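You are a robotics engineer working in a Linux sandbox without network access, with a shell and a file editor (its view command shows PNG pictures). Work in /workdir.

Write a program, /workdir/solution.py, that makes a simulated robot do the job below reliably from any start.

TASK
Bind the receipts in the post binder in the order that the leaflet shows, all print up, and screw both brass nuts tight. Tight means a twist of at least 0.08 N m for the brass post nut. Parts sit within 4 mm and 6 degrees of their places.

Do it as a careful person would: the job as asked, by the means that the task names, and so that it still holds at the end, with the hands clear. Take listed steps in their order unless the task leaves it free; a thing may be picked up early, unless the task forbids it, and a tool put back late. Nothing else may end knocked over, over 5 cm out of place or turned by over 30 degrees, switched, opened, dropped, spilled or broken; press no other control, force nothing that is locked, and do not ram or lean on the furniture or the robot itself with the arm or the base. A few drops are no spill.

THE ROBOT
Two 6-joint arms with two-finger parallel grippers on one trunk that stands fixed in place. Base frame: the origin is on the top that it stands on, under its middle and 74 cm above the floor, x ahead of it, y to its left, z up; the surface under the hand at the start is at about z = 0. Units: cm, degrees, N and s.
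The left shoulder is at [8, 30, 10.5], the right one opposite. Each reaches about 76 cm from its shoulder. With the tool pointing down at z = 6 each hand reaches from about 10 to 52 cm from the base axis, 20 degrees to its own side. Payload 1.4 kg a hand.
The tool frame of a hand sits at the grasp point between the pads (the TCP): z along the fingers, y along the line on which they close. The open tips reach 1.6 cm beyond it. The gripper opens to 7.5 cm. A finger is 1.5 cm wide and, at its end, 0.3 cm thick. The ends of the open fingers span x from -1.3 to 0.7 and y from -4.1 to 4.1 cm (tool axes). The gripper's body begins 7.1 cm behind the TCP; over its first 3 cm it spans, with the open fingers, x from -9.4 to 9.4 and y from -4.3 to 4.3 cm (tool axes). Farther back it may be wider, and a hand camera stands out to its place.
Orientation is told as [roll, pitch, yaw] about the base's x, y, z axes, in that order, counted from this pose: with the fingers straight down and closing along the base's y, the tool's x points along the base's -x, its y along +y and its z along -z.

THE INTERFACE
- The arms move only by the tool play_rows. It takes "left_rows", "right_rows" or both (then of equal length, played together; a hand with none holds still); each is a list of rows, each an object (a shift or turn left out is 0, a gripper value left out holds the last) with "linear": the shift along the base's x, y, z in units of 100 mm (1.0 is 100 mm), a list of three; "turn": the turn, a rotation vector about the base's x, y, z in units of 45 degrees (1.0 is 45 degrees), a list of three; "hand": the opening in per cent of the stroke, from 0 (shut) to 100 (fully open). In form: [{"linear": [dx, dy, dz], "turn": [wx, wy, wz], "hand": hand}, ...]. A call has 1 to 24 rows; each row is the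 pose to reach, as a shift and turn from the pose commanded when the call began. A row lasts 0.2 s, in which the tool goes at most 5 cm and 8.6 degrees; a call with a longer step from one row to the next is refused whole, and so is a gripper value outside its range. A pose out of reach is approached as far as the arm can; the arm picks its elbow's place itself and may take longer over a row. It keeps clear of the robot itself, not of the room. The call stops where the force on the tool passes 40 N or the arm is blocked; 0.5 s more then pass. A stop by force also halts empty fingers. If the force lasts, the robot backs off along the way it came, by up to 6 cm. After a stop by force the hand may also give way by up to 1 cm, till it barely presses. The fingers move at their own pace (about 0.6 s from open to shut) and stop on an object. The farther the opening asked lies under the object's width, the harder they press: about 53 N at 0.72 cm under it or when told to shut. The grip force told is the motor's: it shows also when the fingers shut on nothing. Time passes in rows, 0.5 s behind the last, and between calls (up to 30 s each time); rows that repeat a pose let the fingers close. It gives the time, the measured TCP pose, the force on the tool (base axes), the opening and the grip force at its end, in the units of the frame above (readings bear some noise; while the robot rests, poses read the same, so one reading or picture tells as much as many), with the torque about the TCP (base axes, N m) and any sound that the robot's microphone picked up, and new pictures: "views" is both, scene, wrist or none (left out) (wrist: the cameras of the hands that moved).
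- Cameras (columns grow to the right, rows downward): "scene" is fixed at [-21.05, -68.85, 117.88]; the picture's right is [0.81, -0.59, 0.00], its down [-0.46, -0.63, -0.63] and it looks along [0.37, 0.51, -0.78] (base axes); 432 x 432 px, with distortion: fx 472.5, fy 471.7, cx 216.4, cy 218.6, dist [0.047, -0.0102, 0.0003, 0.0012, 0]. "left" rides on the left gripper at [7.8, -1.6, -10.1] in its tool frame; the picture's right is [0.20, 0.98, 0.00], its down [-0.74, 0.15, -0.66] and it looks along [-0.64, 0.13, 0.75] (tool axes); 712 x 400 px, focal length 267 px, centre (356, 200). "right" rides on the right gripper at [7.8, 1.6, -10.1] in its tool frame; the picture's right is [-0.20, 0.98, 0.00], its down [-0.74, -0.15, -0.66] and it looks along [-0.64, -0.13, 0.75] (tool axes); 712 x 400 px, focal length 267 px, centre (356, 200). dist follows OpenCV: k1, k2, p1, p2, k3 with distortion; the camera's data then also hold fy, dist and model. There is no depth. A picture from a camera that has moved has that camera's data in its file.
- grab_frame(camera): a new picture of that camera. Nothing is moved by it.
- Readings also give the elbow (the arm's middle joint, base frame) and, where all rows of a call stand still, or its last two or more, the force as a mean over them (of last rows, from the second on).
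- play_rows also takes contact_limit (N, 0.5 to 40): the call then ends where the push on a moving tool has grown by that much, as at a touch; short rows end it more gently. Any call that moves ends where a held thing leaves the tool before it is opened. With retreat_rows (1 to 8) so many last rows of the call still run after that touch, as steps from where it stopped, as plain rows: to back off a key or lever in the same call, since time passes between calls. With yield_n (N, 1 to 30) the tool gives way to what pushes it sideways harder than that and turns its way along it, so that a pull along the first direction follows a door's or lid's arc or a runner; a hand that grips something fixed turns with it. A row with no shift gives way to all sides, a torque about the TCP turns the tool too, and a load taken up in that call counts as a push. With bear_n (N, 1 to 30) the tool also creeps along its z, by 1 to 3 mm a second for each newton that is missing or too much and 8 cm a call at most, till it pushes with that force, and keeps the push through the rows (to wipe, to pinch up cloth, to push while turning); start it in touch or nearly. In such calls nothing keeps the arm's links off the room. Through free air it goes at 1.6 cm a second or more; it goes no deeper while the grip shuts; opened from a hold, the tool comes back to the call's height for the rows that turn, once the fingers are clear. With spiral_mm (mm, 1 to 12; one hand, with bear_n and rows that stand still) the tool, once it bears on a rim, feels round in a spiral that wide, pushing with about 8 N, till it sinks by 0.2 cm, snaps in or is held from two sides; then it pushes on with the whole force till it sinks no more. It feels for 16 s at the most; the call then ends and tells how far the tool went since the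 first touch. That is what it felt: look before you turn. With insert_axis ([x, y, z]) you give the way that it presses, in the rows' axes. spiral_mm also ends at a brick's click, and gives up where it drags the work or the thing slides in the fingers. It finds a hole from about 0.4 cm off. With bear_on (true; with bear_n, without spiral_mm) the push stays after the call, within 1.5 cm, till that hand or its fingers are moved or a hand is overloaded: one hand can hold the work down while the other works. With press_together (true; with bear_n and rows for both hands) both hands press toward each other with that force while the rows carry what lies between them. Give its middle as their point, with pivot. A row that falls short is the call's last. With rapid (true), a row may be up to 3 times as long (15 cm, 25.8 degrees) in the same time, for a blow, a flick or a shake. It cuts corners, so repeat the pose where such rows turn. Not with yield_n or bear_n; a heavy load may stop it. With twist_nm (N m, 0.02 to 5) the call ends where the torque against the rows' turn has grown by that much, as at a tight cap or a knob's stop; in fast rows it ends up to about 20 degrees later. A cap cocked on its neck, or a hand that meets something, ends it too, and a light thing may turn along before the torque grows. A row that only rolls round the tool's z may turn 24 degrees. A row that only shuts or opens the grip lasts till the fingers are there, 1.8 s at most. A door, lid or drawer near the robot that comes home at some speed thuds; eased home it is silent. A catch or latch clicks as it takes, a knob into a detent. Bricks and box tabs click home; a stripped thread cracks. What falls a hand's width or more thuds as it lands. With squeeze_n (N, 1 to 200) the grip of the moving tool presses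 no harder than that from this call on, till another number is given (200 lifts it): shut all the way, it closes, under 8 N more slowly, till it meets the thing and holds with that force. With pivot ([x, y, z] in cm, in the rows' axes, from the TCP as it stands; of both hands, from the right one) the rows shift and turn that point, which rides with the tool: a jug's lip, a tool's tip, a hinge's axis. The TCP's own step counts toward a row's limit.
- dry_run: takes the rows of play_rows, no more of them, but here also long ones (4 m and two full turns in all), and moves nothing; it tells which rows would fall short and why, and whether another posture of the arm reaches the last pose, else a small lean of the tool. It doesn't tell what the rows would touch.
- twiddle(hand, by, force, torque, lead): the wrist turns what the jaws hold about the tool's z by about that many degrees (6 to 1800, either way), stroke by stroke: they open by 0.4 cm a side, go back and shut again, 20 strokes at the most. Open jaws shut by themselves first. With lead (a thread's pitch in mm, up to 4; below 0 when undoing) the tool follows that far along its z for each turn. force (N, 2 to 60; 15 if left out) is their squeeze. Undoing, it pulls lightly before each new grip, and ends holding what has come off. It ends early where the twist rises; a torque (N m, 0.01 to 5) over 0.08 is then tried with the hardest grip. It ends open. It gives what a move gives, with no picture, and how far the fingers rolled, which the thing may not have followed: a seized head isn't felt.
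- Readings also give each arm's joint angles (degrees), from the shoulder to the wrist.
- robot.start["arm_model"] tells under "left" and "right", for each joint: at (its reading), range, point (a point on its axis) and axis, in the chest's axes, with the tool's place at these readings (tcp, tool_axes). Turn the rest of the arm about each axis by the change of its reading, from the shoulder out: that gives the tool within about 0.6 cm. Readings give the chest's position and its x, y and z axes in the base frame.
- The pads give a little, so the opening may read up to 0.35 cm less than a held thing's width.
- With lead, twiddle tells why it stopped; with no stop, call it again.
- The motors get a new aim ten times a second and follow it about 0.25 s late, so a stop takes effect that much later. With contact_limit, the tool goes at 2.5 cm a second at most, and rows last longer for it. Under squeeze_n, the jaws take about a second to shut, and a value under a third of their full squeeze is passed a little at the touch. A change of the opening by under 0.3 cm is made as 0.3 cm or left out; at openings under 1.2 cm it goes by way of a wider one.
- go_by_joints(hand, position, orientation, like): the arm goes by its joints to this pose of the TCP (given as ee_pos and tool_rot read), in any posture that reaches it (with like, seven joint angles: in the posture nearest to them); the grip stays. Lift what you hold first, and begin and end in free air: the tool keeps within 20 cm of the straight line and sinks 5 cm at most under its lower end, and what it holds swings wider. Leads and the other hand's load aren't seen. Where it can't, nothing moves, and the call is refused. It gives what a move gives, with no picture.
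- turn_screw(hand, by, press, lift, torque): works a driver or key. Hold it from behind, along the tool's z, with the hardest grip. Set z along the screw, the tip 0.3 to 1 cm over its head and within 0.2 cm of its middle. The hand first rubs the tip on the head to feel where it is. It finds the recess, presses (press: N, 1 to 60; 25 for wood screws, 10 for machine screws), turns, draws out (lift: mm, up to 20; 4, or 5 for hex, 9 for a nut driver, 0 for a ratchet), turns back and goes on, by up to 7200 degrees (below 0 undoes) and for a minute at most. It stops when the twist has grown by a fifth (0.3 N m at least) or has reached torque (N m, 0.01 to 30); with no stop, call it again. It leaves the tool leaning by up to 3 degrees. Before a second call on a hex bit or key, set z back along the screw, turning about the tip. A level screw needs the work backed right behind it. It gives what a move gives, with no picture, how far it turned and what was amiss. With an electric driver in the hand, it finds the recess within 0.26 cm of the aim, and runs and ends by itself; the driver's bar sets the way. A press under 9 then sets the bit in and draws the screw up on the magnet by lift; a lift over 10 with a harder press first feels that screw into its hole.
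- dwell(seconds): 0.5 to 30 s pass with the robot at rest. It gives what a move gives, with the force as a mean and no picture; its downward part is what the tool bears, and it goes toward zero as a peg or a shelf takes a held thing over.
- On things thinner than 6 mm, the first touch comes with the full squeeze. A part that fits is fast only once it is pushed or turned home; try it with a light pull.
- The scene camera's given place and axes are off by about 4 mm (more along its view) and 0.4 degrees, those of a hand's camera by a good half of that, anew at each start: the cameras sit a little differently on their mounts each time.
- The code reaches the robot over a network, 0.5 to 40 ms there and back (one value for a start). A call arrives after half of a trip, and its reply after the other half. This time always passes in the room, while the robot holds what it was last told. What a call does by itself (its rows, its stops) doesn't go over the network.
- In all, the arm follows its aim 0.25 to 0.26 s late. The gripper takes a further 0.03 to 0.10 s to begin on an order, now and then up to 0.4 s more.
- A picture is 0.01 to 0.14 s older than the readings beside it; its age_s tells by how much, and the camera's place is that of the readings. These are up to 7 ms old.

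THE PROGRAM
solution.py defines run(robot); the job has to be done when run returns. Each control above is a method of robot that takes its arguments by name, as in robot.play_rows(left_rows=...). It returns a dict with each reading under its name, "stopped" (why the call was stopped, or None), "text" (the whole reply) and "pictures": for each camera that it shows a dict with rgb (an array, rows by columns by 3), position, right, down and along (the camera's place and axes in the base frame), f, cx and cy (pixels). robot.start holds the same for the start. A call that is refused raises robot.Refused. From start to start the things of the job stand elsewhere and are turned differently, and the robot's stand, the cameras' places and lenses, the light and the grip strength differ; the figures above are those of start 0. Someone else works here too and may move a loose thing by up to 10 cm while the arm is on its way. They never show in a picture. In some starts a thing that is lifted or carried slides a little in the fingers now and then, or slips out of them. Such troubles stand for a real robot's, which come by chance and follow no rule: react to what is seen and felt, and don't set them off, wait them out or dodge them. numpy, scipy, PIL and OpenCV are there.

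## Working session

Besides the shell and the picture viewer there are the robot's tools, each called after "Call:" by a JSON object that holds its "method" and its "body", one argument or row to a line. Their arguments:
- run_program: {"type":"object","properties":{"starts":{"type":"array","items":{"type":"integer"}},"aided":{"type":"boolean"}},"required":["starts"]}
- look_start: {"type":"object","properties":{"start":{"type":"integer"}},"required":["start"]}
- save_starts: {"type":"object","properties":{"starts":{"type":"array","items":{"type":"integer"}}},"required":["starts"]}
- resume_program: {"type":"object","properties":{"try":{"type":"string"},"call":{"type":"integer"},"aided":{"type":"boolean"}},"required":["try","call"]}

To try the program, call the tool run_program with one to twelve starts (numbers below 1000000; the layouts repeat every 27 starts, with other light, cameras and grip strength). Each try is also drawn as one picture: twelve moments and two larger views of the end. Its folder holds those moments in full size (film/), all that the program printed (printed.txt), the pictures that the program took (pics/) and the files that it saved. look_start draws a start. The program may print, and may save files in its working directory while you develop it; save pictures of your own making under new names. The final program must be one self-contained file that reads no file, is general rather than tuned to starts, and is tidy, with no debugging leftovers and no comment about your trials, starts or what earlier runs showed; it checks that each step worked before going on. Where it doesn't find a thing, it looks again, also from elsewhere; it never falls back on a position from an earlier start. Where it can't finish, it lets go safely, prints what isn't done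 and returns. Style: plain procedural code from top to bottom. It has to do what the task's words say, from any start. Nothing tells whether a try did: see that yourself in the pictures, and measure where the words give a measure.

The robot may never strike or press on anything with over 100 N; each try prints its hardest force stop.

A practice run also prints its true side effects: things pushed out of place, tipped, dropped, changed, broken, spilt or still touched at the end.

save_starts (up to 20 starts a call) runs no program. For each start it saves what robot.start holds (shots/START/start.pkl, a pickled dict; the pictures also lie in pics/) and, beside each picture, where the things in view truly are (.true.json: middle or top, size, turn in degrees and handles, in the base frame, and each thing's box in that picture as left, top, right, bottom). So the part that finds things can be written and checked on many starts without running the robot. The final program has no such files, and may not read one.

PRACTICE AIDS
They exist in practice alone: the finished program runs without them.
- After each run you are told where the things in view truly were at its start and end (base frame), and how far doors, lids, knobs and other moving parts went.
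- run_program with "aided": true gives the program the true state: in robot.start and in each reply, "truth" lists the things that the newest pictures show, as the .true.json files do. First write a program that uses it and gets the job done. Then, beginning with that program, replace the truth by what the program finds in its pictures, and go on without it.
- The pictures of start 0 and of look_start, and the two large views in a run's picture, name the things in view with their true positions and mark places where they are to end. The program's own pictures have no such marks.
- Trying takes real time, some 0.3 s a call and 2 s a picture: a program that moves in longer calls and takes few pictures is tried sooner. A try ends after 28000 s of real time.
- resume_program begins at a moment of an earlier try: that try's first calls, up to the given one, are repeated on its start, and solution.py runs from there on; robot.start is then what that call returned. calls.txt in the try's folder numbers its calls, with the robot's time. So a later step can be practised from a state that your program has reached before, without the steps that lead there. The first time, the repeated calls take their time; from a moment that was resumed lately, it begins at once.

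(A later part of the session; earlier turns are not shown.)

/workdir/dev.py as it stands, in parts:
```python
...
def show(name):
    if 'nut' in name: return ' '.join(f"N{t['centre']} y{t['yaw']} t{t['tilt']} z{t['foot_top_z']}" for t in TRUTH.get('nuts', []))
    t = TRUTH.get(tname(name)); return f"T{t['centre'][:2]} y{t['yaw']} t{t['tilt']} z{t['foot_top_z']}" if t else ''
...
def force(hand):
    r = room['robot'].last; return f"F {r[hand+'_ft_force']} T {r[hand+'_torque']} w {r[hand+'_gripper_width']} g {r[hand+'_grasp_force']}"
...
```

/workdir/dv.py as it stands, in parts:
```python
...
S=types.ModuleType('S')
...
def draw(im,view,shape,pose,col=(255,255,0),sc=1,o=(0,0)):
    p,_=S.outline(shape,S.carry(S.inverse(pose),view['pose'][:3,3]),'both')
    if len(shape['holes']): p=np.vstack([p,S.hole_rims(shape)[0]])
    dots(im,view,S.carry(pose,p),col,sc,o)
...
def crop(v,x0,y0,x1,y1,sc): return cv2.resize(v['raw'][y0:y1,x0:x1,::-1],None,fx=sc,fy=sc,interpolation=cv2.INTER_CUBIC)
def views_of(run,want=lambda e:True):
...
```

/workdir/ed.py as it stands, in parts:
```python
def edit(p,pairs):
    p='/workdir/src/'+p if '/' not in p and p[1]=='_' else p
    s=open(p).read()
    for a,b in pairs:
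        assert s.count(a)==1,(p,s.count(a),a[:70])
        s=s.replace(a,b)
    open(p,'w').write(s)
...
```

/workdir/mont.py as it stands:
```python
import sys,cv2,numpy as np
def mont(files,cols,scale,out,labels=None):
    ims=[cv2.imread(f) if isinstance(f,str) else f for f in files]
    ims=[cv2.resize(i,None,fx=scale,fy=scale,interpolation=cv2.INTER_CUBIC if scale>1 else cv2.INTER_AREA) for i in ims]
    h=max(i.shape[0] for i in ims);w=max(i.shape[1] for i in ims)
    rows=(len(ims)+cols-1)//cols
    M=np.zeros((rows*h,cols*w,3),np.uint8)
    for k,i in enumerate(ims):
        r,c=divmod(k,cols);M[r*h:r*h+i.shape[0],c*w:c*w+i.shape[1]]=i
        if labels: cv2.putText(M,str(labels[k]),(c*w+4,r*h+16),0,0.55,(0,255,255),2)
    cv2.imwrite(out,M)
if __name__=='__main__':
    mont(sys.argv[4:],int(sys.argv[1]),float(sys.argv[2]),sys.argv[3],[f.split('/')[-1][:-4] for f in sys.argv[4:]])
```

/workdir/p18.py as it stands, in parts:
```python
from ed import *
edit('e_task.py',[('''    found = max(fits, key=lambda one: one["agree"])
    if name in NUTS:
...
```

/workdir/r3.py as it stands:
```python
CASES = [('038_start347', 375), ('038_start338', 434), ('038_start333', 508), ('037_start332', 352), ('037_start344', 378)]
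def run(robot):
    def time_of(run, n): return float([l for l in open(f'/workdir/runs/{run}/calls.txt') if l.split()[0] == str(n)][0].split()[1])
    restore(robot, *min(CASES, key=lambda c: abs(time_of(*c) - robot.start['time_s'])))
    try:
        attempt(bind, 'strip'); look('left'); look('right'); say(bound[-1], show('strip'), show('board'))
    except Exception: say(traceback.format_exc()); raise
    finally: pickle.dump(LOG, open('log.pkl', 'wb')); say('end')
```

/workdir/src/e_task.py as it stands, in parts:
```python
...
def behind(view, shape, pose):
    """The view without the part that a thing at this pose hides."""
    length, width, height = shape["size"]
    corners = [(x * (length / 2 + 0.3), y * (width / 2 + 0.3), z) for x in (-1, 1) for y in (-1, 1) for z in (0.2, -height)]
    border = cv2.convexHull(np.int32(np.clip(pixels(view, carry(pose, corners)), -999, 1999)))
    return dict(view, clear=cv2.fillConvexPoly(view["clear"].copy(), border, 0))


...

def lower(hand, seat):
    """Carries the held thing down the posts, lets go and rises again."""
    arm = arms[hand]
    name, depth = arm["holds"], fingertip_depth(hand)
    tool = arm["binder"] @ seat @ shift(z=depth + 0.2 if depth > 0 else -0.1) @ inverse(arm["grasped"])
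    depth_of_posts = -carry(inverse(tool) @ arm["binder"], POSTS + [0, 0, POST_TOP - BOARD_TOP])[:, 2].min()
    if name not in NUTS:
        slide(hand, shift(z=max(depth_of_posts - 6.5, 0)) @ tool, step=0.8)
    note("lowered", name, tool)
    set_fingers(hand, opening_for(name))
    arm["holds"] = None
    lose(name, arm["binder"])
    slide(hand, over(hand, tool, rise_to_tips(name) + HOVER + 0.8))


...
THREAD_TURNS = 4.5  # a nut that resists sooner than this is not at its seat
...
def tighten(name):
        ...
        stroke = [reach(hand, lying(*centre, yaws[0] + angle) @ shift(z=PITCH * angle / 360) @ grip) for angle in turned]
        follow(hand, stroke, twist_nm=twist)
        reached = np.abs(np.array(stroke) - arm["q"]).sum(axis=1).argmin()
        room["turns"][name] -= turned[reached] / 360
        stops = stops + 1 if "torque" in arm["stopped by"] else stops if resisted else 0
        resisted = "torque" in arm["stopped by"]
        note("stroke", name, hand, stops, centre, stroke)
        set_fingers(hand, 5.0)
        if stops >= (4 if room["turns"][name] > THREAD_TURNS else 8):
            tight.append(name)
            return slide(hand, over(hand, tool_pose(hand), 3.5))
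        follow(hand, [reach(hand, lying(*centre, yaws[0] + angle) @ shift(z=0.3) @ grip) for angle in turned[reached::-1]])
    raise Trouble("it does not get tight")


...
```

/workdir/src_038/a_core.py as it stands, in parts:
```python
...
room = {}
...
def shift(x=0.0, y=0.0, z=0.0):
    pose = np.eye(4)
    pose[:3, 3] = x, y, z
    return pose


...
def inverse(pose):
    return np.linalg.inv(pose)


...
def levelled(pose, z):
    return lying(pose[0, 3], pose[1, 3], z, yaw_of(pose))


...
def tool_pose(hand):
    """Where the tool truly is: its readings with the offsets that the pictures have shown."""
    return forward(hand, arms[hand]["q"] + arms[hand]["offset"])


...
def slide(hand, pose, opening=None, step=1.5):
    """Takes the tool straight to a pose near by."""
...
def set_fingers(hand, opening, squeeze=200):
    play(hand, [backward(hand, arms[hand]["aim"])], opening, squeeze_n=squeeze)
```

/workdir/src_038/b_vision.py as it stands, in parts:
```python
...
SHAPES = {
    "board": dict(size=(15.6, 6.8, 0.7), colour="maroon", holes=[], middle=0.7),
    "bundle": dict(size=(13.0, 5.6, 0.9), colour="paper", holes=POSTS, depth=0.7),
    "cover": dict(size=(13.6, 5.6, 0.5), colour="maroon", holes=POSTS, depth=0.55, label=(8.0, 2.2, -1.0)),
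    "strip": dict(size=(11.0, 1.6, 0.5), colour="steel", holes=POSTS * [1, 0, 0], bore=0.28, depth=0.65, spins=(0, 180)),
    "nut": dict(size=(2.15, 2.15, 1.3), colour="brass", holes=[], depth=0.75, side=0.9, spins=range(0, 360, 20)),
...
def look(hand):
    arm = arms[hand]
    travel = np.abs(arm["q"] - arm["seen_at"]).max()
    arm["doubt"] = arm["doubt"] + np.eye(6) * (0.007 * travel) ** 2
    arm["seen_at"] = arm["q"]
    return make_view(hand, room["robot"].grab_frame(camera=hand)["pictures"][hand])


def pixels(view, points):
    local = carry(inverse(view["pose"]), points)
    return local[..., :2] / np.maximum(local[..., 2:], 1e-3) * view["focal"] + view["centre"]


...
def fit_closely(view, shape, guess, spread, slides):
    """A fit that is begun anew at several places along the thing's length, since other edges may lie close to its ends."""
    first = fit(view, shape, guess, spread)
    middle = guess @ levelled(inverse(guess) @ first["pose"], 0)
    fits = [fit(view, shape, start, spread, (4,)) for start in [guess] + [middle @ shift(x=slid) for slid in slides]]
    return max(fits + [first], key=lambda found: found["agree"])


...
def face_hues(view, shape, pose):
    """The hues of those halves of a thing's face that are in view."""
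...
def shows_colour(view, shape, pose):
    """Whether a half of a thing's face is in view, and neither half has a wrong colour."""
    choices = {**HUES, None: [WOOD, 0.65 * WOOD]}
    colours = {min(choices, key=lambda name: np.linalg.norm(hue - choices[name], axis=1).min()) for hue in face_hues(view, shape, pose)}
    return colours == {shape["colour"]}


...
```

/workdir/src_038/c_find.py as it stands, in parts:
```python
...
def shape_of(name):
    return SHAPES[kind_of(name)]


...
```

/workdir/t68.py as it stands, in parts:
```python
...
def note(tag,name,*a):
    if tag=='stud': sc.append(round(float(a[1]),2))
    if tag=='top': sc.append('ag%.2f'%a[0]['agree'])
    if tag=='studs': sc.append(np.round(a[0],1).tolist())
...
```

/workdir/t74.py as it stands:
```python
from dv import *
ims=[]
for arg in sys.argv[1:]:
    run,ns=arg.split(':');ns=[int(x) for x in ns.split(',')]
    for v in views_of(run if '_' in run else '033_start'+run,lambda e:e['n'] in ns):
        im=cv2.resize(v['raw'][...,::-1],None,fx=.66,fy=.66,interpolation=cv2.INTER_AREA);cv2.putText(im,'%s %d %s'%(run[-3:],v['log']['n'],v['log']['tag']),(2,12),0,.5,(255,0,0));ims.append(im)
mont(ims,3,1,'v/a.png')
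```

```bash
cd /workdir && cat > t109.py <<'E'
import glob,re,collections
C=collections.Counter();odd=[]
for f in sorted(glob.glob('runs/03[4-8]_*/notes.txt')):
    prev=False
    for l in open(f):
        if 'lowered' in l: prev=True;continue
        m=re.search(r'top strip ag ([\d.]+) seen ([\d.]+) d \[\s*([-\d.]+)\s+([-\d.]+)\s+([-\d.]+)\s*\].*?T\[.*?z\[([\d.]+), ([\d.]+)\]',l)
        if m and prev and float(m[6])>6:
            k=('caught' if float(m[6])>7.2 else 'tilted' if float(m[7])>7.3 else 'seated', float(m[5])>0.4);C[k]+=1
            if (k[0]=='seated')==k[1]: odd.append((f[5:17],l[:90]))
        if 'top strip' in l or 'plan' in l: prev=False
print(C);print(*odd[:10],sep='\n')
E
python3 t109.py | cut -c1-200
```

```text
Counter({('seated', False): 111, ('caught', True): 11, ('seated', True): 8, ('tilted', False): 1})
('034_start289', '[682 1427s] top strip ag 0.76 seen 0.80 d [ 0.09 -0.03  0.74] [-0.08 -1.86  0.27] T[34.3, ')
('034_start292', '[476 886s] top strip ag 0.98 seen 1.00 d [-0.06 -0.06  0.69] [-0.3  -0.73 -0.74] T[34.1, 8')
('034_start296', '[442 848s] top strip ag 0.85 seen 0.56 d [0.06 0.22 0.72] [ 0.35  0.77 -0.12] T[34.1, 8.0]')
('036_start308', '[412 783s] top strip ag 0.90 seen 1.00 d [ 0.05 -0.06  0.14] [ 1.07 -3.26  1.33] T[34.1, 3')
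('036_start310', '[413 791s] top strip ag 0.81 seen 0.66 d [-0.02  0.16  0.71] [0.3  0.14 0.36] T[34.1, 8.0]')
('036_start322', '[576 1217s] top strip ag 0.86 seen 0.54 d [ 0.   -0.17  0.73] [-0.22 -0.8   0.61] T[34.4, ')
('037_start332', '[412 795s] top strip ag 0.82 seen 0.49 d [-0.09 -0.11  0.7 ] [-0.01 -0.77 -0.83] T[34.2, -')
('037_start339', '[650 1382s] top strip ag 0.71 seen 0.84 d [0.   0.04 0.71] [ 0.1  -0.04  0.35] T[34.1, -2.')
('038_start349', '[496 963s] top strip ag 0.87 seen 0.63 d [0.03 0.1  0.76] [ 0.19  0.02 -0.37] T[34.1, 13.1')
```

```bash
cd /workdir && cp src_038/e_task.py src/e_task.py && cat > p21.py <<'E'
from ed import *
edit('e_task.py',[('''def lower(hand, seat):
''','''def jostle(hand):
    """Pushes the strip to and fro between the loosened fingers, so that it can't stay caught on the shoulders of the posts."""
    set_fingers(hand, shape_of("strip")["size"][1] + 0.5)
    middle = tool_pose(hand)
    look(hand); note("jostle", show("strip"))
    for aside in (0.5, -0.5, 0.5, -0.5, 0):
        slide(hand, middle @ shift(y=aside), step=0.25)
        look(hand); note("jostle", show("strip"), show("board"), (inverse(middle) @ tool_pose(hand))[:3, 3], force(hand))


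def lower(hand, seat):
'''),
('''    note("lowered", name, tool)
''','''    note("lowered", name, tool)
    if name == "strip":
        jostle(hand)
''')])
E
python3 p21.py; ./mk r3.py
```

```text
(no output)
```

Call:
{"method": "resume_program", "body": {
  "try": "038_start338",
  "call": 434,
  "aided": true
}}

```text
start 338: the program ran to its end; ended at 886 s after 37 calls; force stops 0; side effects: none; picture: runs/043_start338/film.png
truly, at the start (base frame, cm): green tab card middle [17.2, 11.4, 1.4], turned 22.0 degrees; green banded receipt bundle middle [44.0, -44.8, 0.5], turned 73.0 degrees; orange tab card middle [47.2, 1.8, 1.4], turned 0.0 degrees; orange banded receipt bundle middle [29.6, -46.7, 0.5], turned 11.0 degrees; blue tab card middle [23.6, -4.6, 1.4], turned 22.0 degrees; blue banded receipt bundle middle [17.4, -56.3, 0.5], turned -2.0 degrees; red tab card middle [47.2, -6.8, 1.4], turned 0.0 degrees; red banded receipt bundle middle [20.2, -18.6, 0.5], turned 25.0 degrees; yellow tab card middle [20.4, 3.4, 1.4], turned 22.0 degrees; yellow banded receipt bundle middle [59.1, -55.7, 0.5], turned 14.0 degrees; binder front cover middle [46.5, 10.4, 1.6], turned 0.0 degrees; steel clamp strip middle [41.9, -18.1, 1.6], turned -101.0 degrees; brass post nut middle [41.1, -31.1, 0.7], turned 87.0 degrees; brass post nut middle [47.6, -55.7, 0.7], turned -49.0 degrees; small stamp wheel middle [45.0, 30.5, 1.5], turned -70.0 degrees; small red stamp middle [30.5, 26.5, 2.9], turned -83.0 degrees
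truly, at the end (base frame, cm): green tab card middle [32.3, -22.6, 0.8], turned -90.0 degrees; green banded receipt bundle middle [32.3, -21.9, 1.3], turned -90.0 degrees; orange tab card middle [32.4, -22.6, 1.9], turned -89.0 degrees; orange banded receipt bundle middle [32.3, -22.0, 2.4], turned -90.0 degrees; blue tab card middle [32.4, -22.6, 3.0], turned -90.0 degrees; blue banded receipt bundle middle [32.4, -21.9, 3.5], turned -90.0 degrees; red tab card middle [32.3, -22.7, 4.0], turned -90.0 degrees; red banded receipt bundle middle [32.4, -21.9, 4.6], turned -89.0 degrees; yellow tab card middle [32.4, -22.7, 5.1], turned -90.0 degrees; yellow banded receipt bundle middle [32.3, -22.0, 5.7], turned -90.0 degrees; binder front cover middle [32.4, -21.9, 6.4], turned -89.0 degrees; steel clamp strip middle [34.1, -21.9, 6.9], turned -89.0 degrees; brass post nut middle [41.1, -31.1, 0.7], turned 87.0 degrees; brass post nut middle [47.6, -55.7, 0.7], turned -49.0 degrees; small blue stamp middle [30.5, 33.5, 2.9], turned -90.0 degrees; binder back board middle [32.4, -22.5, 4.1], turned -90.0 degrees
```

Call:
{"method": "resume_program", "body": {
  "try": "038_start347",
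  "call": 375,
  "aided": true
}}

```text
start 347: the program ran to its end; ended at 770 s after 38 calls; force stops 0; side effects: none; picture: runs/044_start347/film.png
truly, at the start (base frame, cm): green tab card middle [16.9, 11.6, 1.4], turned 10.0 degrees; green banded receipt bundle middle [54.0, -64.3, 0.5], turned 140.0 degrees; orange tab card middle [47.1, 2.7, 1.4], turned -1.0 degrees; orange banded receipt bundle middle [26.6, -43.5, 0.5], turned 7.0 degrees; blue tab card middle [19.9, -5.3, 1.4], turned 10.0 degrees; blue banded receipt bundle middle [35.3, -57.0, 0.5], turned -12.0 degrees; red tab card middle [46.9, -5.9, 1.4], turned -1.0 degrees; red banded receipt bundle middle [16.3, -21.5, 0.5], turned 7.0 degrees; yellow tab card middle [18.4, 3.2, 1.4], turned 10.0 degrees; yellow banded receipt bundle middle [44.4, -40.9, 0.5], turned -61.0 degrees; binder front cover middle [46.5, 11.3, 1.6], turned -1.0 degrees; steel clamp strip middle [49.3, -23.6, 1.6], turned -92.0 degrees; brass post nut middle [7.7, -53.6, 0.7], turned -84.0 degrees; brass post nut middle [46.0, -53.6, 0.7], turned -131.0 degrees; small stamp wheel middle [45.0, 30.5, 1.5], turned -70.0 degrees; small red stamp middle [30.5, 26.5, 2.9], turned -83.0 degrees
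truly, at the end (base frame, cm): green tab card middle [32.4, -22.7, 0.8], turned -89.0 degrees; green banded receipt bundle middle [32.4, -22.1, 1.3], turned -89.0 degrees; orange tab card middle [32.3, -22.7, 1.9], turned -89.0 degrees; orange banded receipt bundle middle [32.5, -22.0, 2.4], turned -89.0 degrees; blue tab card middle [32.4, -22.7, 3.0], turned -89.0 degrees; blue banded receipt bundle middle [32.4, -22.0, 3.5], turned -89.0 degrees; red tab card middle [32.4, -22.6, 4.0], turned -89.0 degrees; red banded receipt bundle middle [32.4, -22.0, 4.6], turned -89.0 degrees; yellow tab card middle [32.4, -22.6, 5.1], turned -89.0 degrees; yellow banded receipt bundle middle [32.4, -22.0, 5.7], turned -89.0 degrees; binder front cover middle [32.5, -22.0, 6.4], turned -89.0 degrees; steel clamp strip middle [34.1, -22.0, 6.9], turned 91.0 degrees; brass post nut middle [7.7, -53.6, 0.7], turned -84.0 degrees; binder back board middle [32.4, -22.6, 4.1], turned -89.0 degrees; small orange stamp middle [23.0, 33.5, 2.9], turned -90.0 degrees; small black stamp middle [23.0, 26.5, 2.9], turned -83.0 degrees
```

```bash
cd /workdir; for d in $(ls -d runs/* | tail -2); do echo $d; grep "dip\|press\|lowered\|TROUBLE\|strip T\|Error\|!!\|top strip\|jostle" $d/notes.txt | sed 's/  */ /g' | cut -c1-190 | head -18; done
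```

```text
runs/043_start338
[450 869s] dip [ 0.03 -0.04] exp [ 0.07 -0.03] gap 0.70 sunk 0.77 F [-1.4, -0.4, 2.0] T [0.06, 0.08, 0.02] w 1.51 g 52.7
[451 871s] press strip 1.2 1.04
[452 873s] press strip 2.3 1.07
[454 875s] lowered [-0.1 -0.04 0.29] F [7.3, 1.9, 3.2] T [0.15, 0.13, 0.07] w 1.51 g 53.0
[456 876s] jostle T[34.1, -21.9] y-90.0 t0 z[6.6, 7.1]
[458 877s] jostle T[34.0, -21.9] y-90.0 t0 z[6.6, 7.1] T[32.4, -22.5] y-90.0 t0 z[0.0, 8.3] [-0.12 0.28 -0.16] F [8.2, 2.0, 1.2] T [-0.05, 0.1, 0.07] w 2.12 g 0.4
[460 879s] jostle T[34.1, -21.9] y-90.0 t0 z[6.6, 7.1] T[32.4, -22.5] y-90.0 t0 z[0.0, 8.3] [-0.18 -0.37 -0.11] F [-8.3, -2.8, -2.5] T [0.02, -0.06, -0.11] w 2.12 g 0.1
[462 880s] jostle T[34.0, -21.9] y-90.0 t0 z[6.6, 7.1] T[32.4, -22.5] y-90.0 t0 z[0.0, 8.3] [-0.18 0.27 -0.02] F [7.3, 1.4, 2.0] T [0.02, 0.11, 0.06] w 2.12 g 0.7
[464 882s] jostle T[34.1, -21.9] y-89.0 t0 z[6.6, 7.1] T[32.4, -22.5] y-90.0 t0 z[0.0, 8.3] [-0.02 -0.37 -0.12] F [-7.5, -1.5, -3.1] T [0.0, -0.09, -0.04] w 2.12 g 0.0
[466 883s] jostle T[34.1, -21.9] y-89.0 t0 z[6.6, 7.1] T[32.4, -22.5] y-90.0 t0 z[0.0, 8.3] [-0.1 -0.04 -0.06] F [7.0, 1.5, 1.5] T [-0.02, 0.08, 0.1] w 2.12 g 0.0
[469 885s] top strip ag 0.94 seen 1.00 d [-0.05 0.07 0.09] [ 0.16 0.52 -0.57] T[34.1, -21.9] y-89.0 t0 z[6.6, 7.1] T[32.4, -22.5] y-90.0 t0 z[0.0, 8.3]
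[471 885s] strip T[34.1, -21.9] y-89.0 t0 z[6.6, 7.1] T[32.4, -22.5] y-90.0 t0 z[0.0, 8.3]
runs/044_start347
[392 753s] dip [-0.08 -0.07] exp [ 0.02 -0.08] gap 0.63 sunk 0.93 F [-2.2, -1.7, 0.5] T [0.2, -0.01, 0.05] w 1.5 g 60.0
[393 754s] press strip 1.2 1.0
[394 756s] press strip 2.3 1.08
[396 758s] lowered [-0.04 0.09 0.69] F [6.1, 2.2, 5.7] T [0.29, 0.12, 0.23] w 1.5 g 59.9
[398 760s] jostle T[34.1, -22.0] y91.0 t0 z[7.4, 7.9]
[400 761s] jostle T[34.1, -21.9] y91.0 t0 z[6.6, 7.1] T[32.4, -22.6] y-89.0 t0 z[0.0, 8.3] [-0.18 0.3 0.11] F [7.3, 1.7, 2.0] T [0.04, 0.0, 0.07] w 2.1 g 0.0
[402 762s] jostle T[34.1, -21.9] y91.0 t0 z[6.6, 7.1] T[32.4, -22.6] y-89.0 t0 z[0.0, 8.3] [-0.2 -0.35 -0.01] F [-7.9, -1.2, -2.3] T [0.06, -0.05, -0.09] w 2.1 g 0.0
[404 764s] jostle T[34.1, -22.0] y91.0 t0 z[6.6, 7.1] T[32.4, -22.6] y-89.0 t0 z[0.0, 8.3] [-0.14 0.54 0.1 ] F [6.0, 3.0, 3.1] T [-0.09, 0.05, 0.07] w 2.1 g 0.0
[406 766s] jostle T[34.1, -22.0] y91.0 t0 z[6.6, 7.1] T[32.4, -22.6] y-89.0 t0 z[0.0, 8.3] [ 0.03 -0.47 -0.09] F [-7.3, -1.7, -3.4] T [0.11, -0.03, -0.08] w 2.1 g 0.1
[408 767s] jostle T[34.1, -22.0] y91.0 t0 z[6.6, 7.1] T[32.4, -22.6] y-89.0 t0 z[0.0, 8.3] [-0.1 -0.09 0.07] F [6.1, 3.1, 2.5] T [-0.09, -0.02, 0.1] w 2.1 g 0.0
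[411 770s] top strip ag 1.00 seen 1.00 d [-0. -0.08 -0.04] [-0.12 0.07 0.04] T[34.1, -22.0] y91.0 t0 z[6.6, 7.1] T[32.4, -22.6] y-89.0 t0 z[0.0, 8.3]
[413 770s] strip T[34.1, -22.0] y91.0 t0 z[6.6, 7.1] T[32.4, -22.6] y-89.0 t0 z[0.0, 8.3]
```

```bash
cd /workdir && cat > p22.py <<'E'
from ed import *
edit('e_task.py',[('''    look(hand); note("jostle", show("strip"))
    for aside in (0.5, -0.5, 0.5, -0.5, 0):
        slide(hand, middle @ shift(y=aside), step=0.25)
        look(hand); note("jostle", show("strip"), show("board"), (inverse(middle) @ tool_pose(hand))[:3, 3], force(hand))
''','''    for aside in (0.55, -0.55, 0.55, -0.55, 0):
        slide(hand, middle @ shift(y=aside), step=0.25)
'''),
('''        if stops >= (4 if room["turns"][name] > THREAD_TURNS else 8):
''','''        if stops >= 4 and room["turns"][name] > THREAD_TURNS:
''')])
E
python3 p22.py; cat > t110.py <<'E'
import glob,re,numpy as np,collections
R=collections.defaultdict(list);seqs=[]
for f in sorted(glob.glob('runs/03[4-8]_*/notes.txt')):
    prev=None;st=None;seq=[]
    for l in open(f):
        if 'top first nut' in l and 'd [' in l:
            N=[(eval(a),float(b)) for a,b in re.findall(r'N(\[.*?\]) y([-\d.]+)',l)];N=[n for n in N if n[0][2]>7]
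            by=re.findall(r'T\[.*?\] y([-\d.]+)',l)
            if not by: continue
            cur=[(n[0],n[1]-float(by[-1])) for n in N]
            if st and prev:
                d=[((b[1]-a[1]+180)%360-180) for a in prev for b in cur if abs(a[0][1]-b[0][1])<2]
                if d and st[0]>0: R[st[0],st[2]==12].append(-min(d));seq.append((st[1],int(-min(d))))
            prev=cur;st=None
        m=re.search(r'stroke (\d+) turns [\d.]+ z [\d.]+ at (\d+) of (\d+)',l)
        if m: st=tuple(map(int,m.groups()))
    seqs.append((f[14:17],seq))
for k in sorted(R): print(k,len(R[k]),np.percentile(R[k],[10,25,50,75,90,100]))
for s in seqs[-14:]: print(s)
E
python3 t110.py | cut -c1-200
```

```text
(1, False) 88 [  1.4  14.   97.  113.  129.6 179. ]
(1, True) 4 [ 0.  -0.  -0.   2.   5.6  8. ]
(2, False) 4 [ 0.   -0.   -0.    0.25  0.7   1.  ]
(2, True) 89 [-0.  0.  3.  6.  8. 13.]
(3, False) 5 [0.  0.  0.  0.  0.6 1. ]
(3, True) 87 [-0.  -0.   0.   1.   1.4  6. ]
(4, False) 2 [0.1  0.25 0.5  0.75 0.9  1.  ]
(4, True) 40 [-1. -0. -0.  0.  1.  2.]
(5, True) 1 [1. 1. 1. 1. 1. 1.]
(6, True) 1 [-1. -1. -1. -1. -1. -1.]
(7, True) 2 [ 1.5   3.75  7.5  11.25 13.5  15.  ]
('342', [(17, 80), (7, 4), (6, 0), (8, 0), (2, 10), (4, 2), (6, 4)])
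('344', [(18, 95), (9, 3), (11, 6), (12, 1), (1, 0), (23, 126), (2, 1), (1, 0)])
('333', [(5, 17), (4, 11), (1, 0), (1, 1), (20, 110), (12, 8), (1, 0), (1, 0)])
('338', [(22, 125), (2, 6), (3, 1), (2, 0), (21, 108), (1, 0), (1, 0)])
('345', [(2, 14), (5, 3), (7, 3), (7, 0), (3, 3), (7, 3), (8, 1)])
('346', [(18, 100), (10, 6), (12, 2), (11, -1), (22, 128), (1, 0), (1, 0)])
('347', [(2, 0), (5, 0), (5, 0), (5, 0), (6, 1), (6, -1), (6, 0), (12, 15), (38, -136), (1, 0), (1, 1), (1, -1), (2, 0), (4, 0), (3, 0), (11, 0), (5, 0), (10, 0), (2, 0)])
('348', [(5, 15), (2, 6), (2, 1), (1, 0), (16, 88), (6, 6), (7, 1), (12, 1)])
('349', [(21, 113), (3, 8), (1, 1), (1, 0), (24, 131), (7, 7), (7, 0)])
('350', [(19, 106), (5, 12), (1, 0), (1, 0), (2, 3), (6, 2), (6, 0)])
('352', [(2, 0), (4, 0), (4, 0), (4, 0), (24, 133), (5, 5), (12, 0), (2, 1)])
('355', [(22, 126), (2, 6), (3, 0), (3, 0), (18, 101), (9, 3), (9, 0)])
('357', [(3, 2), (6, -1), (8, 0), (7, 0), (18, 101), (3, 8), (1, 0)])
('358', [(6, 22), (2, 7), (1, -1), (1, 1), (3, 19), (11, 5), (1, 0)])
```

```bash
cd /workdir && cat > p23.py <<'E'
from ed import *
edit('e_task.py',[('if stops >= 4 and room','if stops >= 3 and room')])
E
python3 p23.py; for r in 333 352; do n=$(grep -n "holes do not" runs/038_start$r/notes.txt | head -1 | cut -d: -f1); sed -n "$((n-34)),$((n+22))p" runs/038_start$r/notes.txt | grep -v "\] stud \|\] held" | sed 's/  */ /g' | cut -c1-165; echo; done
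```

```text
[205 414s] == plan blue card left straight lean 0 along -0 [0. 0. 2.4] [ 0. -0. -0.] from [16. 13.23 0.2 ] [0. 0. 0.]
[208 422s] top orange bundle ag 0.95 seen 1.00 d [ 0.13 -0.03 -0.08] [ 0.11 -0.33 0.4 ] T[32.4, 8.1] y-90.0 t0 z[2.0, 2.9] T[32.5, 7.4] y-90.0 t0 z[0.0, 8.3]
[208 422s] studs [-0.59 -2.18 0.95 -0.3 ] [-0.08 -0.02 0.05 0.76]
[211 430s] close blue card [ 0.36 -0.02 0.01] [ 0. 0. -0.54] T[18.7, 13.9] y0.0 t0 z[0.0, 0.2]
[213 434s] gripped [ 0.01 -0.2 0.39] F [0.2, 2.3, 8.8] T [-0.09, 0.07, -0.06] w 5.49 g 52.3
[222 453s] dip [-0.02 -0.01] exp [ 0.03 -0.06] gap 0.61 sunk 0.25 
[226 460s] dip [ 0.05 -0.17] exp [ 0.03 -0.06] gap 0.59 sunk 0.78 
[227 461s] press blue card 1.2 1.12
[228 463s] press blue card 2.3 1.22
[232 469s] dip [ 0.12 -0.14] exp [ 0.03 -0.06] gap 0.53 sunk 1.12 
[233 471s] press blue card 1.2 1.29
[234 473s] press blue card 2.3 1.54
[239 482s] dip [ 0.01 -0.04] exp [ 0.03 -0.06] gap 0.67 sunk 0.26 
[244 490s] dip [ 0.21 -0.02] exp [ 0.03 -0.06] gap 0.39 sunk 0.28 
[248 496s] dip [-0.07 -0.07] exp [ 0.03 -0.06] gap 0.60 sunk 0.25 
[252 503s] dip [ 0.08 -0.03] exp [ 0.03 -0.06] gap 0.63 sunk 0.92 
[253 504s] press blue card 1.2 1.13
[254 506s] press blue card 2.3 1.24
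[258 512s] dip [ 0.03 -0.34] exp [ 0.03 -0.06] gap 0.63 sunk 0.19 
[262 519s] dip [0.05 0.1 ] exp [ 0.03 -0.06] gap 0.60 sunk 0.22 
[266 525s] dip [ 0.02 -0.24] exp [ 0.03 -0.06] gap 0.59 sunk 0.45 
[267 527s] TROUBLE blue card the holes do not find the studs
[274 540s] == plan blue card left straight lean -5 along -0 [ 0. -0. 2.4] [-0. 0. -0.] from [16.24 13.02 0.2 ] [ 0. 0. -0.73]
[277 546s] top orange bundle ag 0.96 seen 1.00 d [ 0.06 -0.01 -0.06] [-0.12 -0.2 -0.8 ] T[32.4, 8.1] y-90.0 t0 z[2.0, 2.9] T[32.5, 7.4] y-90.0 t0 z[0.0, 8.3]
[277 546s] studs [ 0.96 0.37 0.69 -0.07] [ 0.01 0.05 -0.02 -0.05]
[280 555s] close blue card [-0.02 -0.26 0.01] [ 0. 0. -0.36] T[18.7, 13.3] y0.0 t0 z[0.0, 0.2]
[282 559s] gripped [-0.02 -0.17 0.33] F [2.4, 1.5, 7.2] T [-0.01, 0.09, -0.04] w 5.49 g 52.4
[288 570s] dip [ 0.07 -0.02] exp [ 0.03 -0.06] gap 0.63 sunk 1.05 
[289 572s] press blue card 1.2 1.43
[290 574s] press blue card 2.3 3.53
[292 576s] lowered [0.04 0.09 0.17] F [4.8, -6.4, 2.0] T [0.0, 0.0, 0.09] w 5.49 g 51.8
[295 578s] top blue card ag 0.91 seen 0.96 d [-0.23 0.04 0.12] [-0.16 0.27 0.03] T[32.4, 7.4] y-90.0 t0 z[2.9, 3.1] T[32.4, 7.5] y-90.0 t0 z[0.0, 8.3]
[295 578s] studs [ 0.69 0.36 2.38 -0.44] [ 0.04 0.11 -0.08 0.73]
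[299 591s] == relay blue bundle right straight lean 16 along -1 [ 28. -12.77 0.9 ] [ 0. 0. 40.] from [ 54.21 -32.97 0.9 ] [ 0. 0. -34.35] 0
[302 597s] close blue bundle [ 0.18 0.41 -0.05] [0. 0. 1.29] T[54.9, -33.2] y-33.0 t0 z[0.0, 0.9]

[317 618s] top yellow bundle ag 0.93 seen 0.94 d [ 0.16 -0.12 0.07] [-0.07 0.26 -0.01] T[32.4, -2.0] y-91.0 t0 z[5.2, 6.1] T[32.4, -2.5] y-90.0 t0 z[0.0, 8.3]
[317 618s] studs [-0.06 0.81 -0.54 1.76] [-0.06 0.03 0. 0.2 ]
[317 618s] == plan cover left straight lean 8 along -0 [-0. 0. 6.] [-0. -0. 0.] from [45.16 29.98 1.8 ] [ 0. 0. -1.35]
[322 632s] top yellow bundle ag 0.87 seen 0.98 d [ 0.13 -0. -0.06] [-0.01 0.03 -0.15] T[32.4, -2.0] y-91.0 t0 z[5.2, 6.1] T[32.4, -2.5] y-90.0 t0 z[0.0, 8.3]
[322 632s] studs [ 0.5 -1.23 3.5 0.24] [-0.03 0.11 0.03 1.58]
[325 640s] close cover [ 0.45 0.56 -0.07] [0. 0. 0.24] T[46.5, 30.4] y0.0 t0 z[1.3, 1.8]
[328 646s] gripped [-0.03 -0.13 -0.17] F [1.2, 0.8, 4.7] T [-0.2, 0.15, -0.01] w 5.49 g 56.8
[334 656s] dip [0.07 0. ] exp [ 0.08 -0.08] gap 0.46 sunk 0.10 
[338 663s] dip [ 0.01 -0.16] exp [ 0.08 -0.08] gap 0.59 sunk 0.09 
[342 669s] dip [ 0.13 -0.07] exp [ 0.08 -0.08] gap 0.58 sunk 0.12 
[346 675s] dip [ 0.09 -0.09] exp [ 0.08 -0.08] gap 0.51 sunk 0.08 
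[350 681s] dip [ 0.23 -0.25] exp [ 0.08 -0.08] gap 0.47 sunk 0.07 
[354 687s] dip [-0.04 -0.03] exp [ 0.08 -0.08] gap 0.55 sunk 0.95 
[355 689s] press cover 1.2 1.03
[356 691s] press cover 2.3 1.53
[360 697s] dip [0.2 0.13] exp [ 0.08 -0.08] gap 0.58 sunk 0.06 
[364 703s] dip [-0.16 -0.11] exp [ 0.08 -0.08] gap 0.75 sunk 0.12 
[368 709s] dip [-0.02 0.12] exp [ 0.08 -0.08] gap 0.66 sunk 0.14 
[372 715s] dip [ 0.27 -0.1 ] exp [ 0.08 -0.08] gap 0.70 sunk 0.07 
[373 717s] TROUBLE cover the holes do not find the studs
[380 729s] == plan cover left straight lean 16 along -1 [0. 0. 6.] [-0. 0. 0.] from [45.61 30.4 1.8 ] [ 0. 0. -1.06]
[383 736s] top yellow bundle ag 0.88 seen 0.88 d [ 0.04 -0.1 -0.04] [-0.22 -0.11 -1.32] T[32.4, -2.0] y-90.0 t0 z[5.2, 6.1] T[32.4, -2.5] y-90.0 t0 z[0.0, 8.3]
[383 736s] studs [ 0.36 -0.95 1.08 -0.23] [-0.04 0.03 -0. 0.45]
[386 743s] close cover [ 0.44 0.13 -0.05] [0. 0. 0.77] T[46.8, 30.4] y0.0 t0 z[1.3, 1.8]
[390 752s] gripped [0.16 0.02 0.05] F [0.0, 1.3, 5.5] T [-0.12, 0.23, -0.1] w 5.47 g 57.2
[398 767s] dip [ 0.03 -0.07] exp [ 0.08 -0.08] gap 0.27 sunk 0.81 
[399 769s] press cover 1.2 1.77
[401 770s] lowered [-0.02 0.07 0.19] F [6.8, -6.9, 3.9] T [0.16, 0.15, -0.1] w 5.47 g 57.2
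[404 773s] top cover ag 0.95 seen 0.92 d [-0.03 -0.02 -0.02] [ 0.06 -0.28 0.02] T[32.4, -1.9] y-90.0 t0 z[6.1, 6.6] T[32.4, -2.5] y-90.0 t0 z[0.0, 8.3]
[404 773s] studs [ 0.51 0.95 -0.75 0.91] [-0.01 -0.01 0.06 -0.46]
[404 773s] == plan strip right straight lean 8 along -0 [0. 1.7 6.5] [ -0. -0. 180.] from [44.61 -4.86 1.8 ] [ 0. 0. 81.41]
```

```bash
cd /workdir && n=$(grep -n "binder is not to be" runs/038_start333/notes.txt | head -1 | cut -d: -f1); sed -n "$((n-30)),$((n+12))p" runs/038_start333/notes.txt | grep -v "\] stud \|\] held" | sed 's/  */ /g; s/ N\[.*//' | cut -c1-150; echo; n=$(grep -n "fingers missed" runs/038_start350/notes.txt | head -1 | cut -d: -f1); sed -n "$((n-3)),$((n+3))p" runs/038_start350/notes.txt | sed 's/  */ /g' | cut -c1-190; echo;  n=$(grep -n "not over the stud" runs/038_start352/notes.txt | head -1 | cut -d: -f1); sed -n "$((n-10)),$((n+1))p" runs/038_start352/notes.txt | sed 's/  */ /g' | cut -c1-150
```

```text
[617 1269s] stroke 0 turns 4.55 z 8.81 at 39 of 39 F [4.2, -5.7, 1.1] T [-0.11, -0.12, 0.11] w 1.99 g 16.2 T[32.1, 7.5] y-89.0 t0 z[0.0, 8.3]
[622 1282s] top first nut ag 0.87 seen 1.00 d [-0.03 0.03 -0.09] [-0.48 0.06 0. ]
[626 1298s] stroke 0 turns 5.20 z 8.73 at 39 of 39 F [5.0, -5.8, 1.3] T [-0.07, -0.01, 0.11] w 1.99 g 16.4 T[32.0, 7.5] y-88.0 t0 z[0.0, 8.3]
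[631 1311s] top first nut ag 0.87 seen 1.00 d [-0.16 0.04 -0.05] [-0.55 0.16 0. ]
[635 1328s] stroke 0 turns 5.85 z 8.68 at 39 of 39 F [4.6, -4.8, 2.6] T [0.03, 0.07, 0.12] w 1.99 g 17.2 T[31.9, 7.5] y-88.0 t0 z[0.0, 8.3]
[640 1342s] top first nut ag 0.80 seen 1.00 d [-0.13 0. -0.04] [-0.44 0.22 -0. ]
[643 1357s] stroke 0 turns 6.50 z 8.64 at 39 of 39 F [4.0, -5.4, 1.5] T [-0.15, -0.09, 0.13] w 1.99 g 16.9 T[31.9, 7.5] y-88.0 t0 z[0.0, 8.3]
[648 1370s] top first nut ag 0.85 seen 1.00 d [ 0.03 -0.03 -0.05] [-0.41 0.1 0. ]
[650 1375s] stroke 1 turns 6.58 z 8.59 at 5 of 39 F [2.6, -0.5, 1.4] T [-0.02, -0.09, -0.19] w 1.99 g 15.6 T[31.9, 7.5] y-88.0 t0 z[0.0, 8.3]
[654 1380s] top first nut ag 0.80 seen 1.00 d [0.01 0.02 0. ] [-0.52 0.04 0. ]
[656 1385s] stroke 2 turns 6.61 z 8.59 at 4 of 12 F [3.7, -2.3, 2.9] T [0.05, -0.08, -0.19] w 2.1 g 23.6 T[31.9, 7.5] y-88.0 t0 z[0.0, 8.3]
[660 1390s] top first nut ag 0.83 seen 1.00 d [-0.02 -0.05 -0. ] [-0.39 0.26 0. ]
[662 1393s] stroke 3 turns 6.62 z 8.59 at 1 of 12 F [3.9, -1.7, 2.6] T [0.01, -0.06, -0.04] w 2.02 g 26.3 T[31.9, 7.5] y-88.0 t0 z[0.0, 8.3]
[666 1398s] top first nut ag 0.80 seen 1.00 d [0. 0.03 0.02] [-0.47 0.09 -0. ]
[668 1401s] stroke 4 turns 6.63 z 8.60 at 1 of 12 F [1.4, 0.0, 0.4] T [-0.03, -0.12, -0.05] w 2.02 g 26.4 T[31.9, 7.5] y-88.0 t0 z[0.0, 8.3]
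[670 1403s] == plan second nut right straight lean -5 along -0 [4. 1.7 8.45] [ 0. 0. -100.] from [ 44.04 -22.44 1.3 ] [0. 0. 0.]
[675 1420s] top cover ag 0.94 seen 0.36 d [-0.02 -0.52 -0.08] [0.09 0. 2.19] T[31.9, 8.0] y-88.0 t0 z[6.1, 6.6] T[31.9, 7.5] y-88.0 t0 z[0.0, 8.3]
[677 1425s] top cover ag 0.65 seen 0.64 d [-0.42 0.18 -0. ] [1.38 0.03 1.1 ] T[31.9, 8.0] y-88.0 t0 z[6.1, 6.6] T[31.9, 7.5] y-88.0 t0 z[0.0, 8.3]
[677 1425s] top cover ag 0.69 seen 0.63 d [-0.4 -0.41 0.2 ] [ 0.9 -1.85 2.57] T[31.9, 8.0] y-88.0 t0 z[6.1, 6.6] T[31.9, 7.5] y-88.0 t0 z[0.0, 8.3]
[679 1428s] top cover ag 0.54 seen 0.66 d [-0.52 0.12 -0.43] [1.55 1.16 1.35] T[31.9, 8.0] y-88.0 t0 z[6.1, 6.6] T[31.9, 7.5] y-88.0 t0 z[0.0, 8.3]
[679 1428s] top cover ag 0.68 seen 0.62 d [-0.3 -0.26 -0.09] [ 0.69 -0.3 3.12] T[31.9, 8.0] y-88.0 t0 z[6.1, 6.6] T[31.9, 7.5] y-88.0 t0 z[0.0, 8.3]
[681 1430s] top cover ag 0.70 seen 0.33 d [-0.88 0.41 -0.36] [1.06 1.22 2.47] T[31.9, 8.0] y-88.0 t0 z[6.1, 6.6] T[31.9, 7.5] y-88.0 t0 z[0.0, 8.3]
[681 1430s] top cover ag 0.64 seen 0.23 d [-0.78 0.25 -0.07] [ 0.78 -0.12 3.15] T[31.9, 8.0] y-88.0 t0 z[6.1, 6.6] T[31.9, 7.5] y-88.0 t0 z[0.0, 8.3]
[681 1430s] TROUBLE second nut the binder is not to be seen
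[684 1434s] == plan second nut right straight lean -10 along 0 [4. 1.7 8.45] [ 0. 0. -100.] from [ 44.04 -22.44 1.3 ] [0. 0. 0.]
[687 1442s] top cover ag 0.94 seen 0.34 d [-0.01 -0.46 0.02] [-0.13 -0.5 2.68] T[31.9, 8.0] y-88.0 t0 z[6.1, 6.6] T[31.9, 7.5] y-88.0 t0 z[0.0, 8.3]
[689 1447s] top cover ag 0.63 seen 0.63 d [-0.43 0.17 -0.02] [1.56 0.18 1.13] T[31.9, 8.0] y-88.0 t0 z[6.1, 6.6] T[31.9, 7.5] y-88.0 t0 z[0.0, 8.3]
[689 1447s] top cover ag 0.68 seen 0.62 d [-0.39 -0.44 0.23] [ 0.74 -1.87 2.63] T[31.9, 8.0] y-88.0 t0 z[6.1, 6.6] T[31.9, 7.5] y-88.0 t0 z[0.0, 8.3]
[691 1450s] top cover ag 0.58 seen 0.66 d [-0.42 0.13 -0.18] [ 2.96 0.52 -0.89] T[31.9, 8.0] y-88.0 t0 z[6.1, 6.6] T[31.9, 7.5] y-88.0 t0 z[0.0, 8.3]
[691 1450s] top cover ag 0.68 seen 0.63 d [-0.38 -0.3 -0.13] [0.94 0.06 3.05] T[31.9, 8.0] y-88.0 t0 z[6.1, 6.6] T[31.9, 7.5] y-88.0 t0 z[0.0, 8.3]

[390 756s] top strip ag 1.00 seen 0.55 d [-0.06 0.08 0.71] [ 0.3 -1.83 -0.16] T[34.1, 8.0] y89.0 t0 z[6.6, 7.1] T[32.4, 7.4] y-91.0 t0 z[0.0, 8.3]
[393 764s] close first nut [-0.44 -0.56 0. ] [ 0. 0. -0.] N[20.2, -3.9, 0.7] y5.0 t0 z[0.0, 1.3] N[44.5, -2.9, 0.7] y3.0 t0 z[0.0, 1.3]
[395 768s] gripped [-0.01 0.01 -0.11] F [1.0, 0.0, 3.0] T [0.07, 0.11, -0.06] w 0.0 g 42.0
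[395 768s] TROUBLE first nut the fingers missed it
[398 772s] == plan first nut left straight lean 8 along -0 [-4. 1.7 8.45] [ 0. 0. 60.] from [20.26 -4.49 1.3 ] [ 0. 0. -60.]
[401 778s] stud [-1.25 -0.5 ] 0.4
[401 778s] stud [-1.25 -0.25] 0.45

[602 1275s] top cover ag 0.96 seen 0.49 d [-0.25 0.05 -0.15] [-0.42 0.68 1.64] T[32.2, -1.8] y-88.0 t0 z[6.1, 6.6] T[32.2, -2.5] y-89.0 t0 z[0.0, 8.3]
[602 1275s] studs [ 1.33 -1.53] [ 0.12 0.02 -0.01 -0. ]
[602 1275s] top strip ag 1.00 seen 0.50 d [ 0.05 -0.01 0.03] [-0.22 -0.48 -0.04] T[33.8, -1.9] y-89.0 t0 z[6.6, 7.1] T[32.2, -2.5] y-89.0 t0 z[0.0, 8.
[605 1280s] close second nut [-1.67 -0.53 0. ] [0. 0. 0.] N[33.8, 2.2, 8.0] y105.0 t0 z[7.4, 8.7] N[50.9, -8.8, 0.7] y-77.0 t0 z[0.0, 1.3]
[608 1284s] close second nut [-0.05 0.07 0. ] [0. 0. 0.] N[33.8, 2.2, 8.0] y105.0 t0 z[7.4, 8.7] N[50.9, -8.8, 0.7] y-77.0 t0 z[0.0, 1.3]
[610 1288s] gripped [0.05 0.04 0.02] F [-1.8, -2.9, 2.8] T [0.03, 0.15, 0.08] w 2.05 g 57.5
[612 1289s] held second nut ag 0.96 seen 0.50 d [ 0.09 -0.05 -0.2 ] [-0.16 0.29 -0. ] N[33.8, 2.2, 8.0] y105.0 t0 z[7.4, 8.7] N[51.0, -8.6, 4.7] y-77.
[614 1292s] held second nut ag 0.87 seen 0.50 d [ 0.01 -0.01 -0.04] [ 0.2 -0.28 0. ] N[33.8, 2.2, 8.0] y105.0 t0 z[7.4, 8.7] N[33.8, -5.8, 10.7] y-68.
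[616 1296s] dip [-0.13 -0.09] exp [0.03 0.11] gap 0.53 sunk 0.48 F [-1.7, -4.5, 3.0] T [0.26, 0.04, 0.02] w 2.05 g 56.8
[620 1305s] dip [0.2 0.4] exp [0.03 0.11] gap 0.53 sunk 0.11 F [-5.3, -5.8, 3.2] T [0.05, 0.09, -0.03] w 2.05 g 56.7
[621 1306s] TROUBLE second nut it is not over the stud
[628 1318s] == plan second nut right straight lean 0 along -0 [4. 1.7 8.45] [ -0. 0. -140.] from [49.61 -9.66 1.3 ] [ 0. 0. 140.]
```

```bash
cd /workdir && awk '{n=substr($1,2)+0; if(n>=692&&n<=722) print}' runs/038_start333/notes.txt | grep -v "\] stud \|\] held" | sed 's/  */ /g; s/ [NT]\[.*//' | cut -c1-130 | head -20; python3 t74.py 038_start333:675,677,679,681,687,700
```

```text
[693 1453s] top cover ag 0.91 seen 0.36 d [-0.74 0.82 0.21] [ 1.59 -1.1 2.42]
[696 1461s] top cover ag 0.98 seen 0.52 d [ 0.24 0.46 -0.09] [-0.39 0.59 0.86]
[696 1461s] studs [-0.94 0.54] [-0.06 -0.01 0. 0. ]
[696 1461s] top strip ag 0.84 seen 0.94 d [ 0.06 0.06 -0.01] [-0.1 -0.37 -0.07]
[699 1467s] close second nut [1.44 0.54 0. ] [ 0. 0. -0.]
[703 1477s] close second nut [ 0.27 -0.12 0. ] [0. 0. 0.]
[705 1480s] gripped [-0.02 0.04 0.06] F [2.0, -0.7, 4.9] T [-0.05, 0.07, 0.08] w 1.93 g 52.2
[712 1496s] dip [ 0.02 -0.12] exp [0.04 0.08] gap 0.56 sunk 0.18 F [-4.0, -7.2, 3.1] T [0.08, 0.07, 0.03] w 1.93 g 51.3
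[715 1502s] dip [0.06 0.27] exp [0.04 0.08] gap 0.34 sunk 0.20 F [-3.9, -7.8, 1.5] T [0.07, 0.06, 0.06] w 1.93 g 51.8
[718 1508s] dip [0.02 0.07] exp [0.04 0.08] gap 0.65 sunk 0.49 F [-2.9, -6.6, 2.2] T [0.14, 0.03, 0.01] w 1.93 g 51.6
[718 1508s] lowered [0.08 0. 0.06] F [-2.9, -6.6, 2.2] T [0.14, 0.03, 0.01] w 1.93 g 51.6
[721 1511s] top cover ag 0.92 seen 0.55 d [0.06 0.03 0.08] [-0.29 0.49 -0.19]
[721 1511s] top strip ag 0.77 seen 0.90 d [-0.01 0.06 0. ] [-0.11 0.27 -0.23]
[721 1511s] top second nut ag 0.93 seen 1.00 d [-0.11 -0.05 8.3 ] [-0.07 0.14 -0. ]
```

View /workdir/v/a.png

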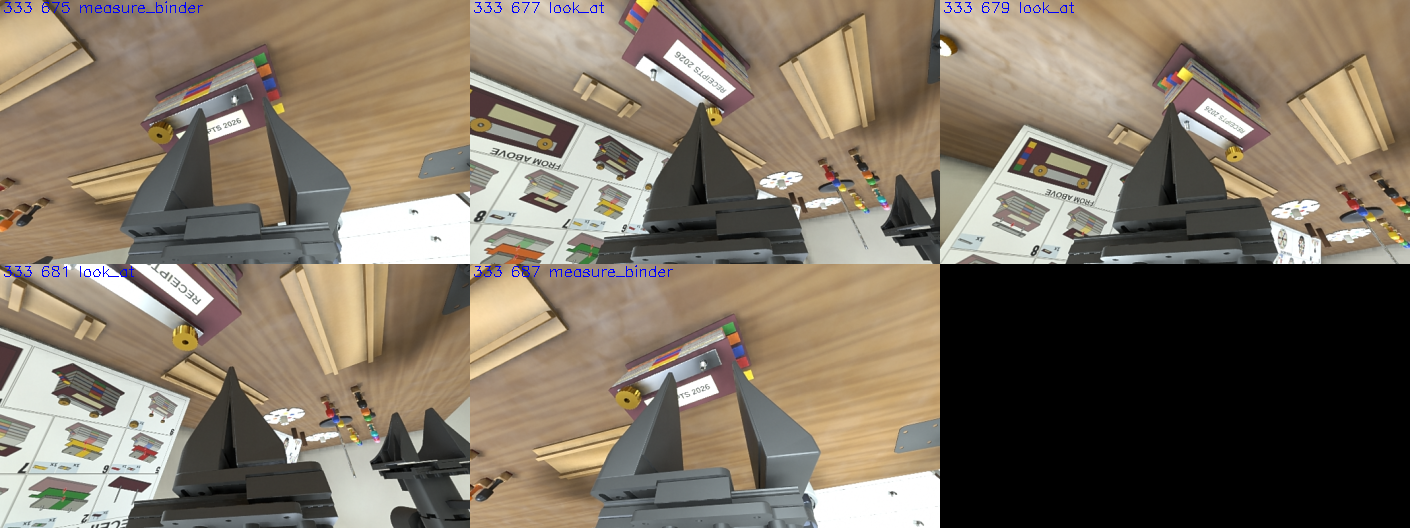

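```bash
cd /workdir && cat > t111.py <<'E'
from dv import *
run=sys.argv[1];ns=[int(x) for x in sys.argv[2:]];ims=[]
for v in views_of(run,lambda e:e['n'] in ns):
    e=v['log'];sh=S.SHAPES['cover'];g=e['things']['board'] if e['tag']=='look_at' else e['binder']
    exp=S.levelled(g,6.7);ov=S.behind(v,S.SHAPES['strip'],exp@S.shift(0,1.7,.5))
    f=S.fit_closely(ov,sh,exp,[1,1,.6,2,2,5],(0,-.35,.35))
    ov2=S.behind(v,S.SHAPES['strip'],f['pose']@S.shift(0,1.7,.5));f2=S.fit_closely(ov2,sh,S.levelled(f['pose'],6.7),[1,1,.6,2,2,5],(0,-.35,.35))
    print(e['n'],'%.2f %.2f'%(f['agree'],f['seen']),'again %.2f'%f2['agree'],S.face_hues(ov,sh,f['pose']),S.shows_colour(ov,sh,f['pose']))
    u=S.pixels(v,f['pose'][:3,3]);x0=int(np.clip(u[0]-130,0,452));y0=int(np.clip(u[1]-100,0,200))
    im=crop(v,x0,y0,x0+260,y0+200,2.5);draw(im,v,sh,f['pose'],(255,255,0),2.5,(x0,y0));ims.append(im)
mont(ims,2,1,'v/a.png')
E
python3 t111.py 038_start333 675 677 679 687 | cut -c1-200
```

```text
675 0.94 0.36 again 0.96 [array([ 0.29, -0.33], dtype=float32), array([0.39, 0.08], dtype=float32)] False
677 0.65 0.64 again 0.66 [array([0.29, 0.02], dtype=float32), array([ 0.15, -0.08], dtype=float32)] False
679 0.54 0.66 again 0.72 [array([0.3 , 0.01], dtype=float32), array([0.31, 0.02], dtype=float32)] True
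687 0.94 0.34 again 0.96 [array([ 0.32, -0.39], dtype=float32), array([0.4 , 0.08], dtype=float32)] False
```

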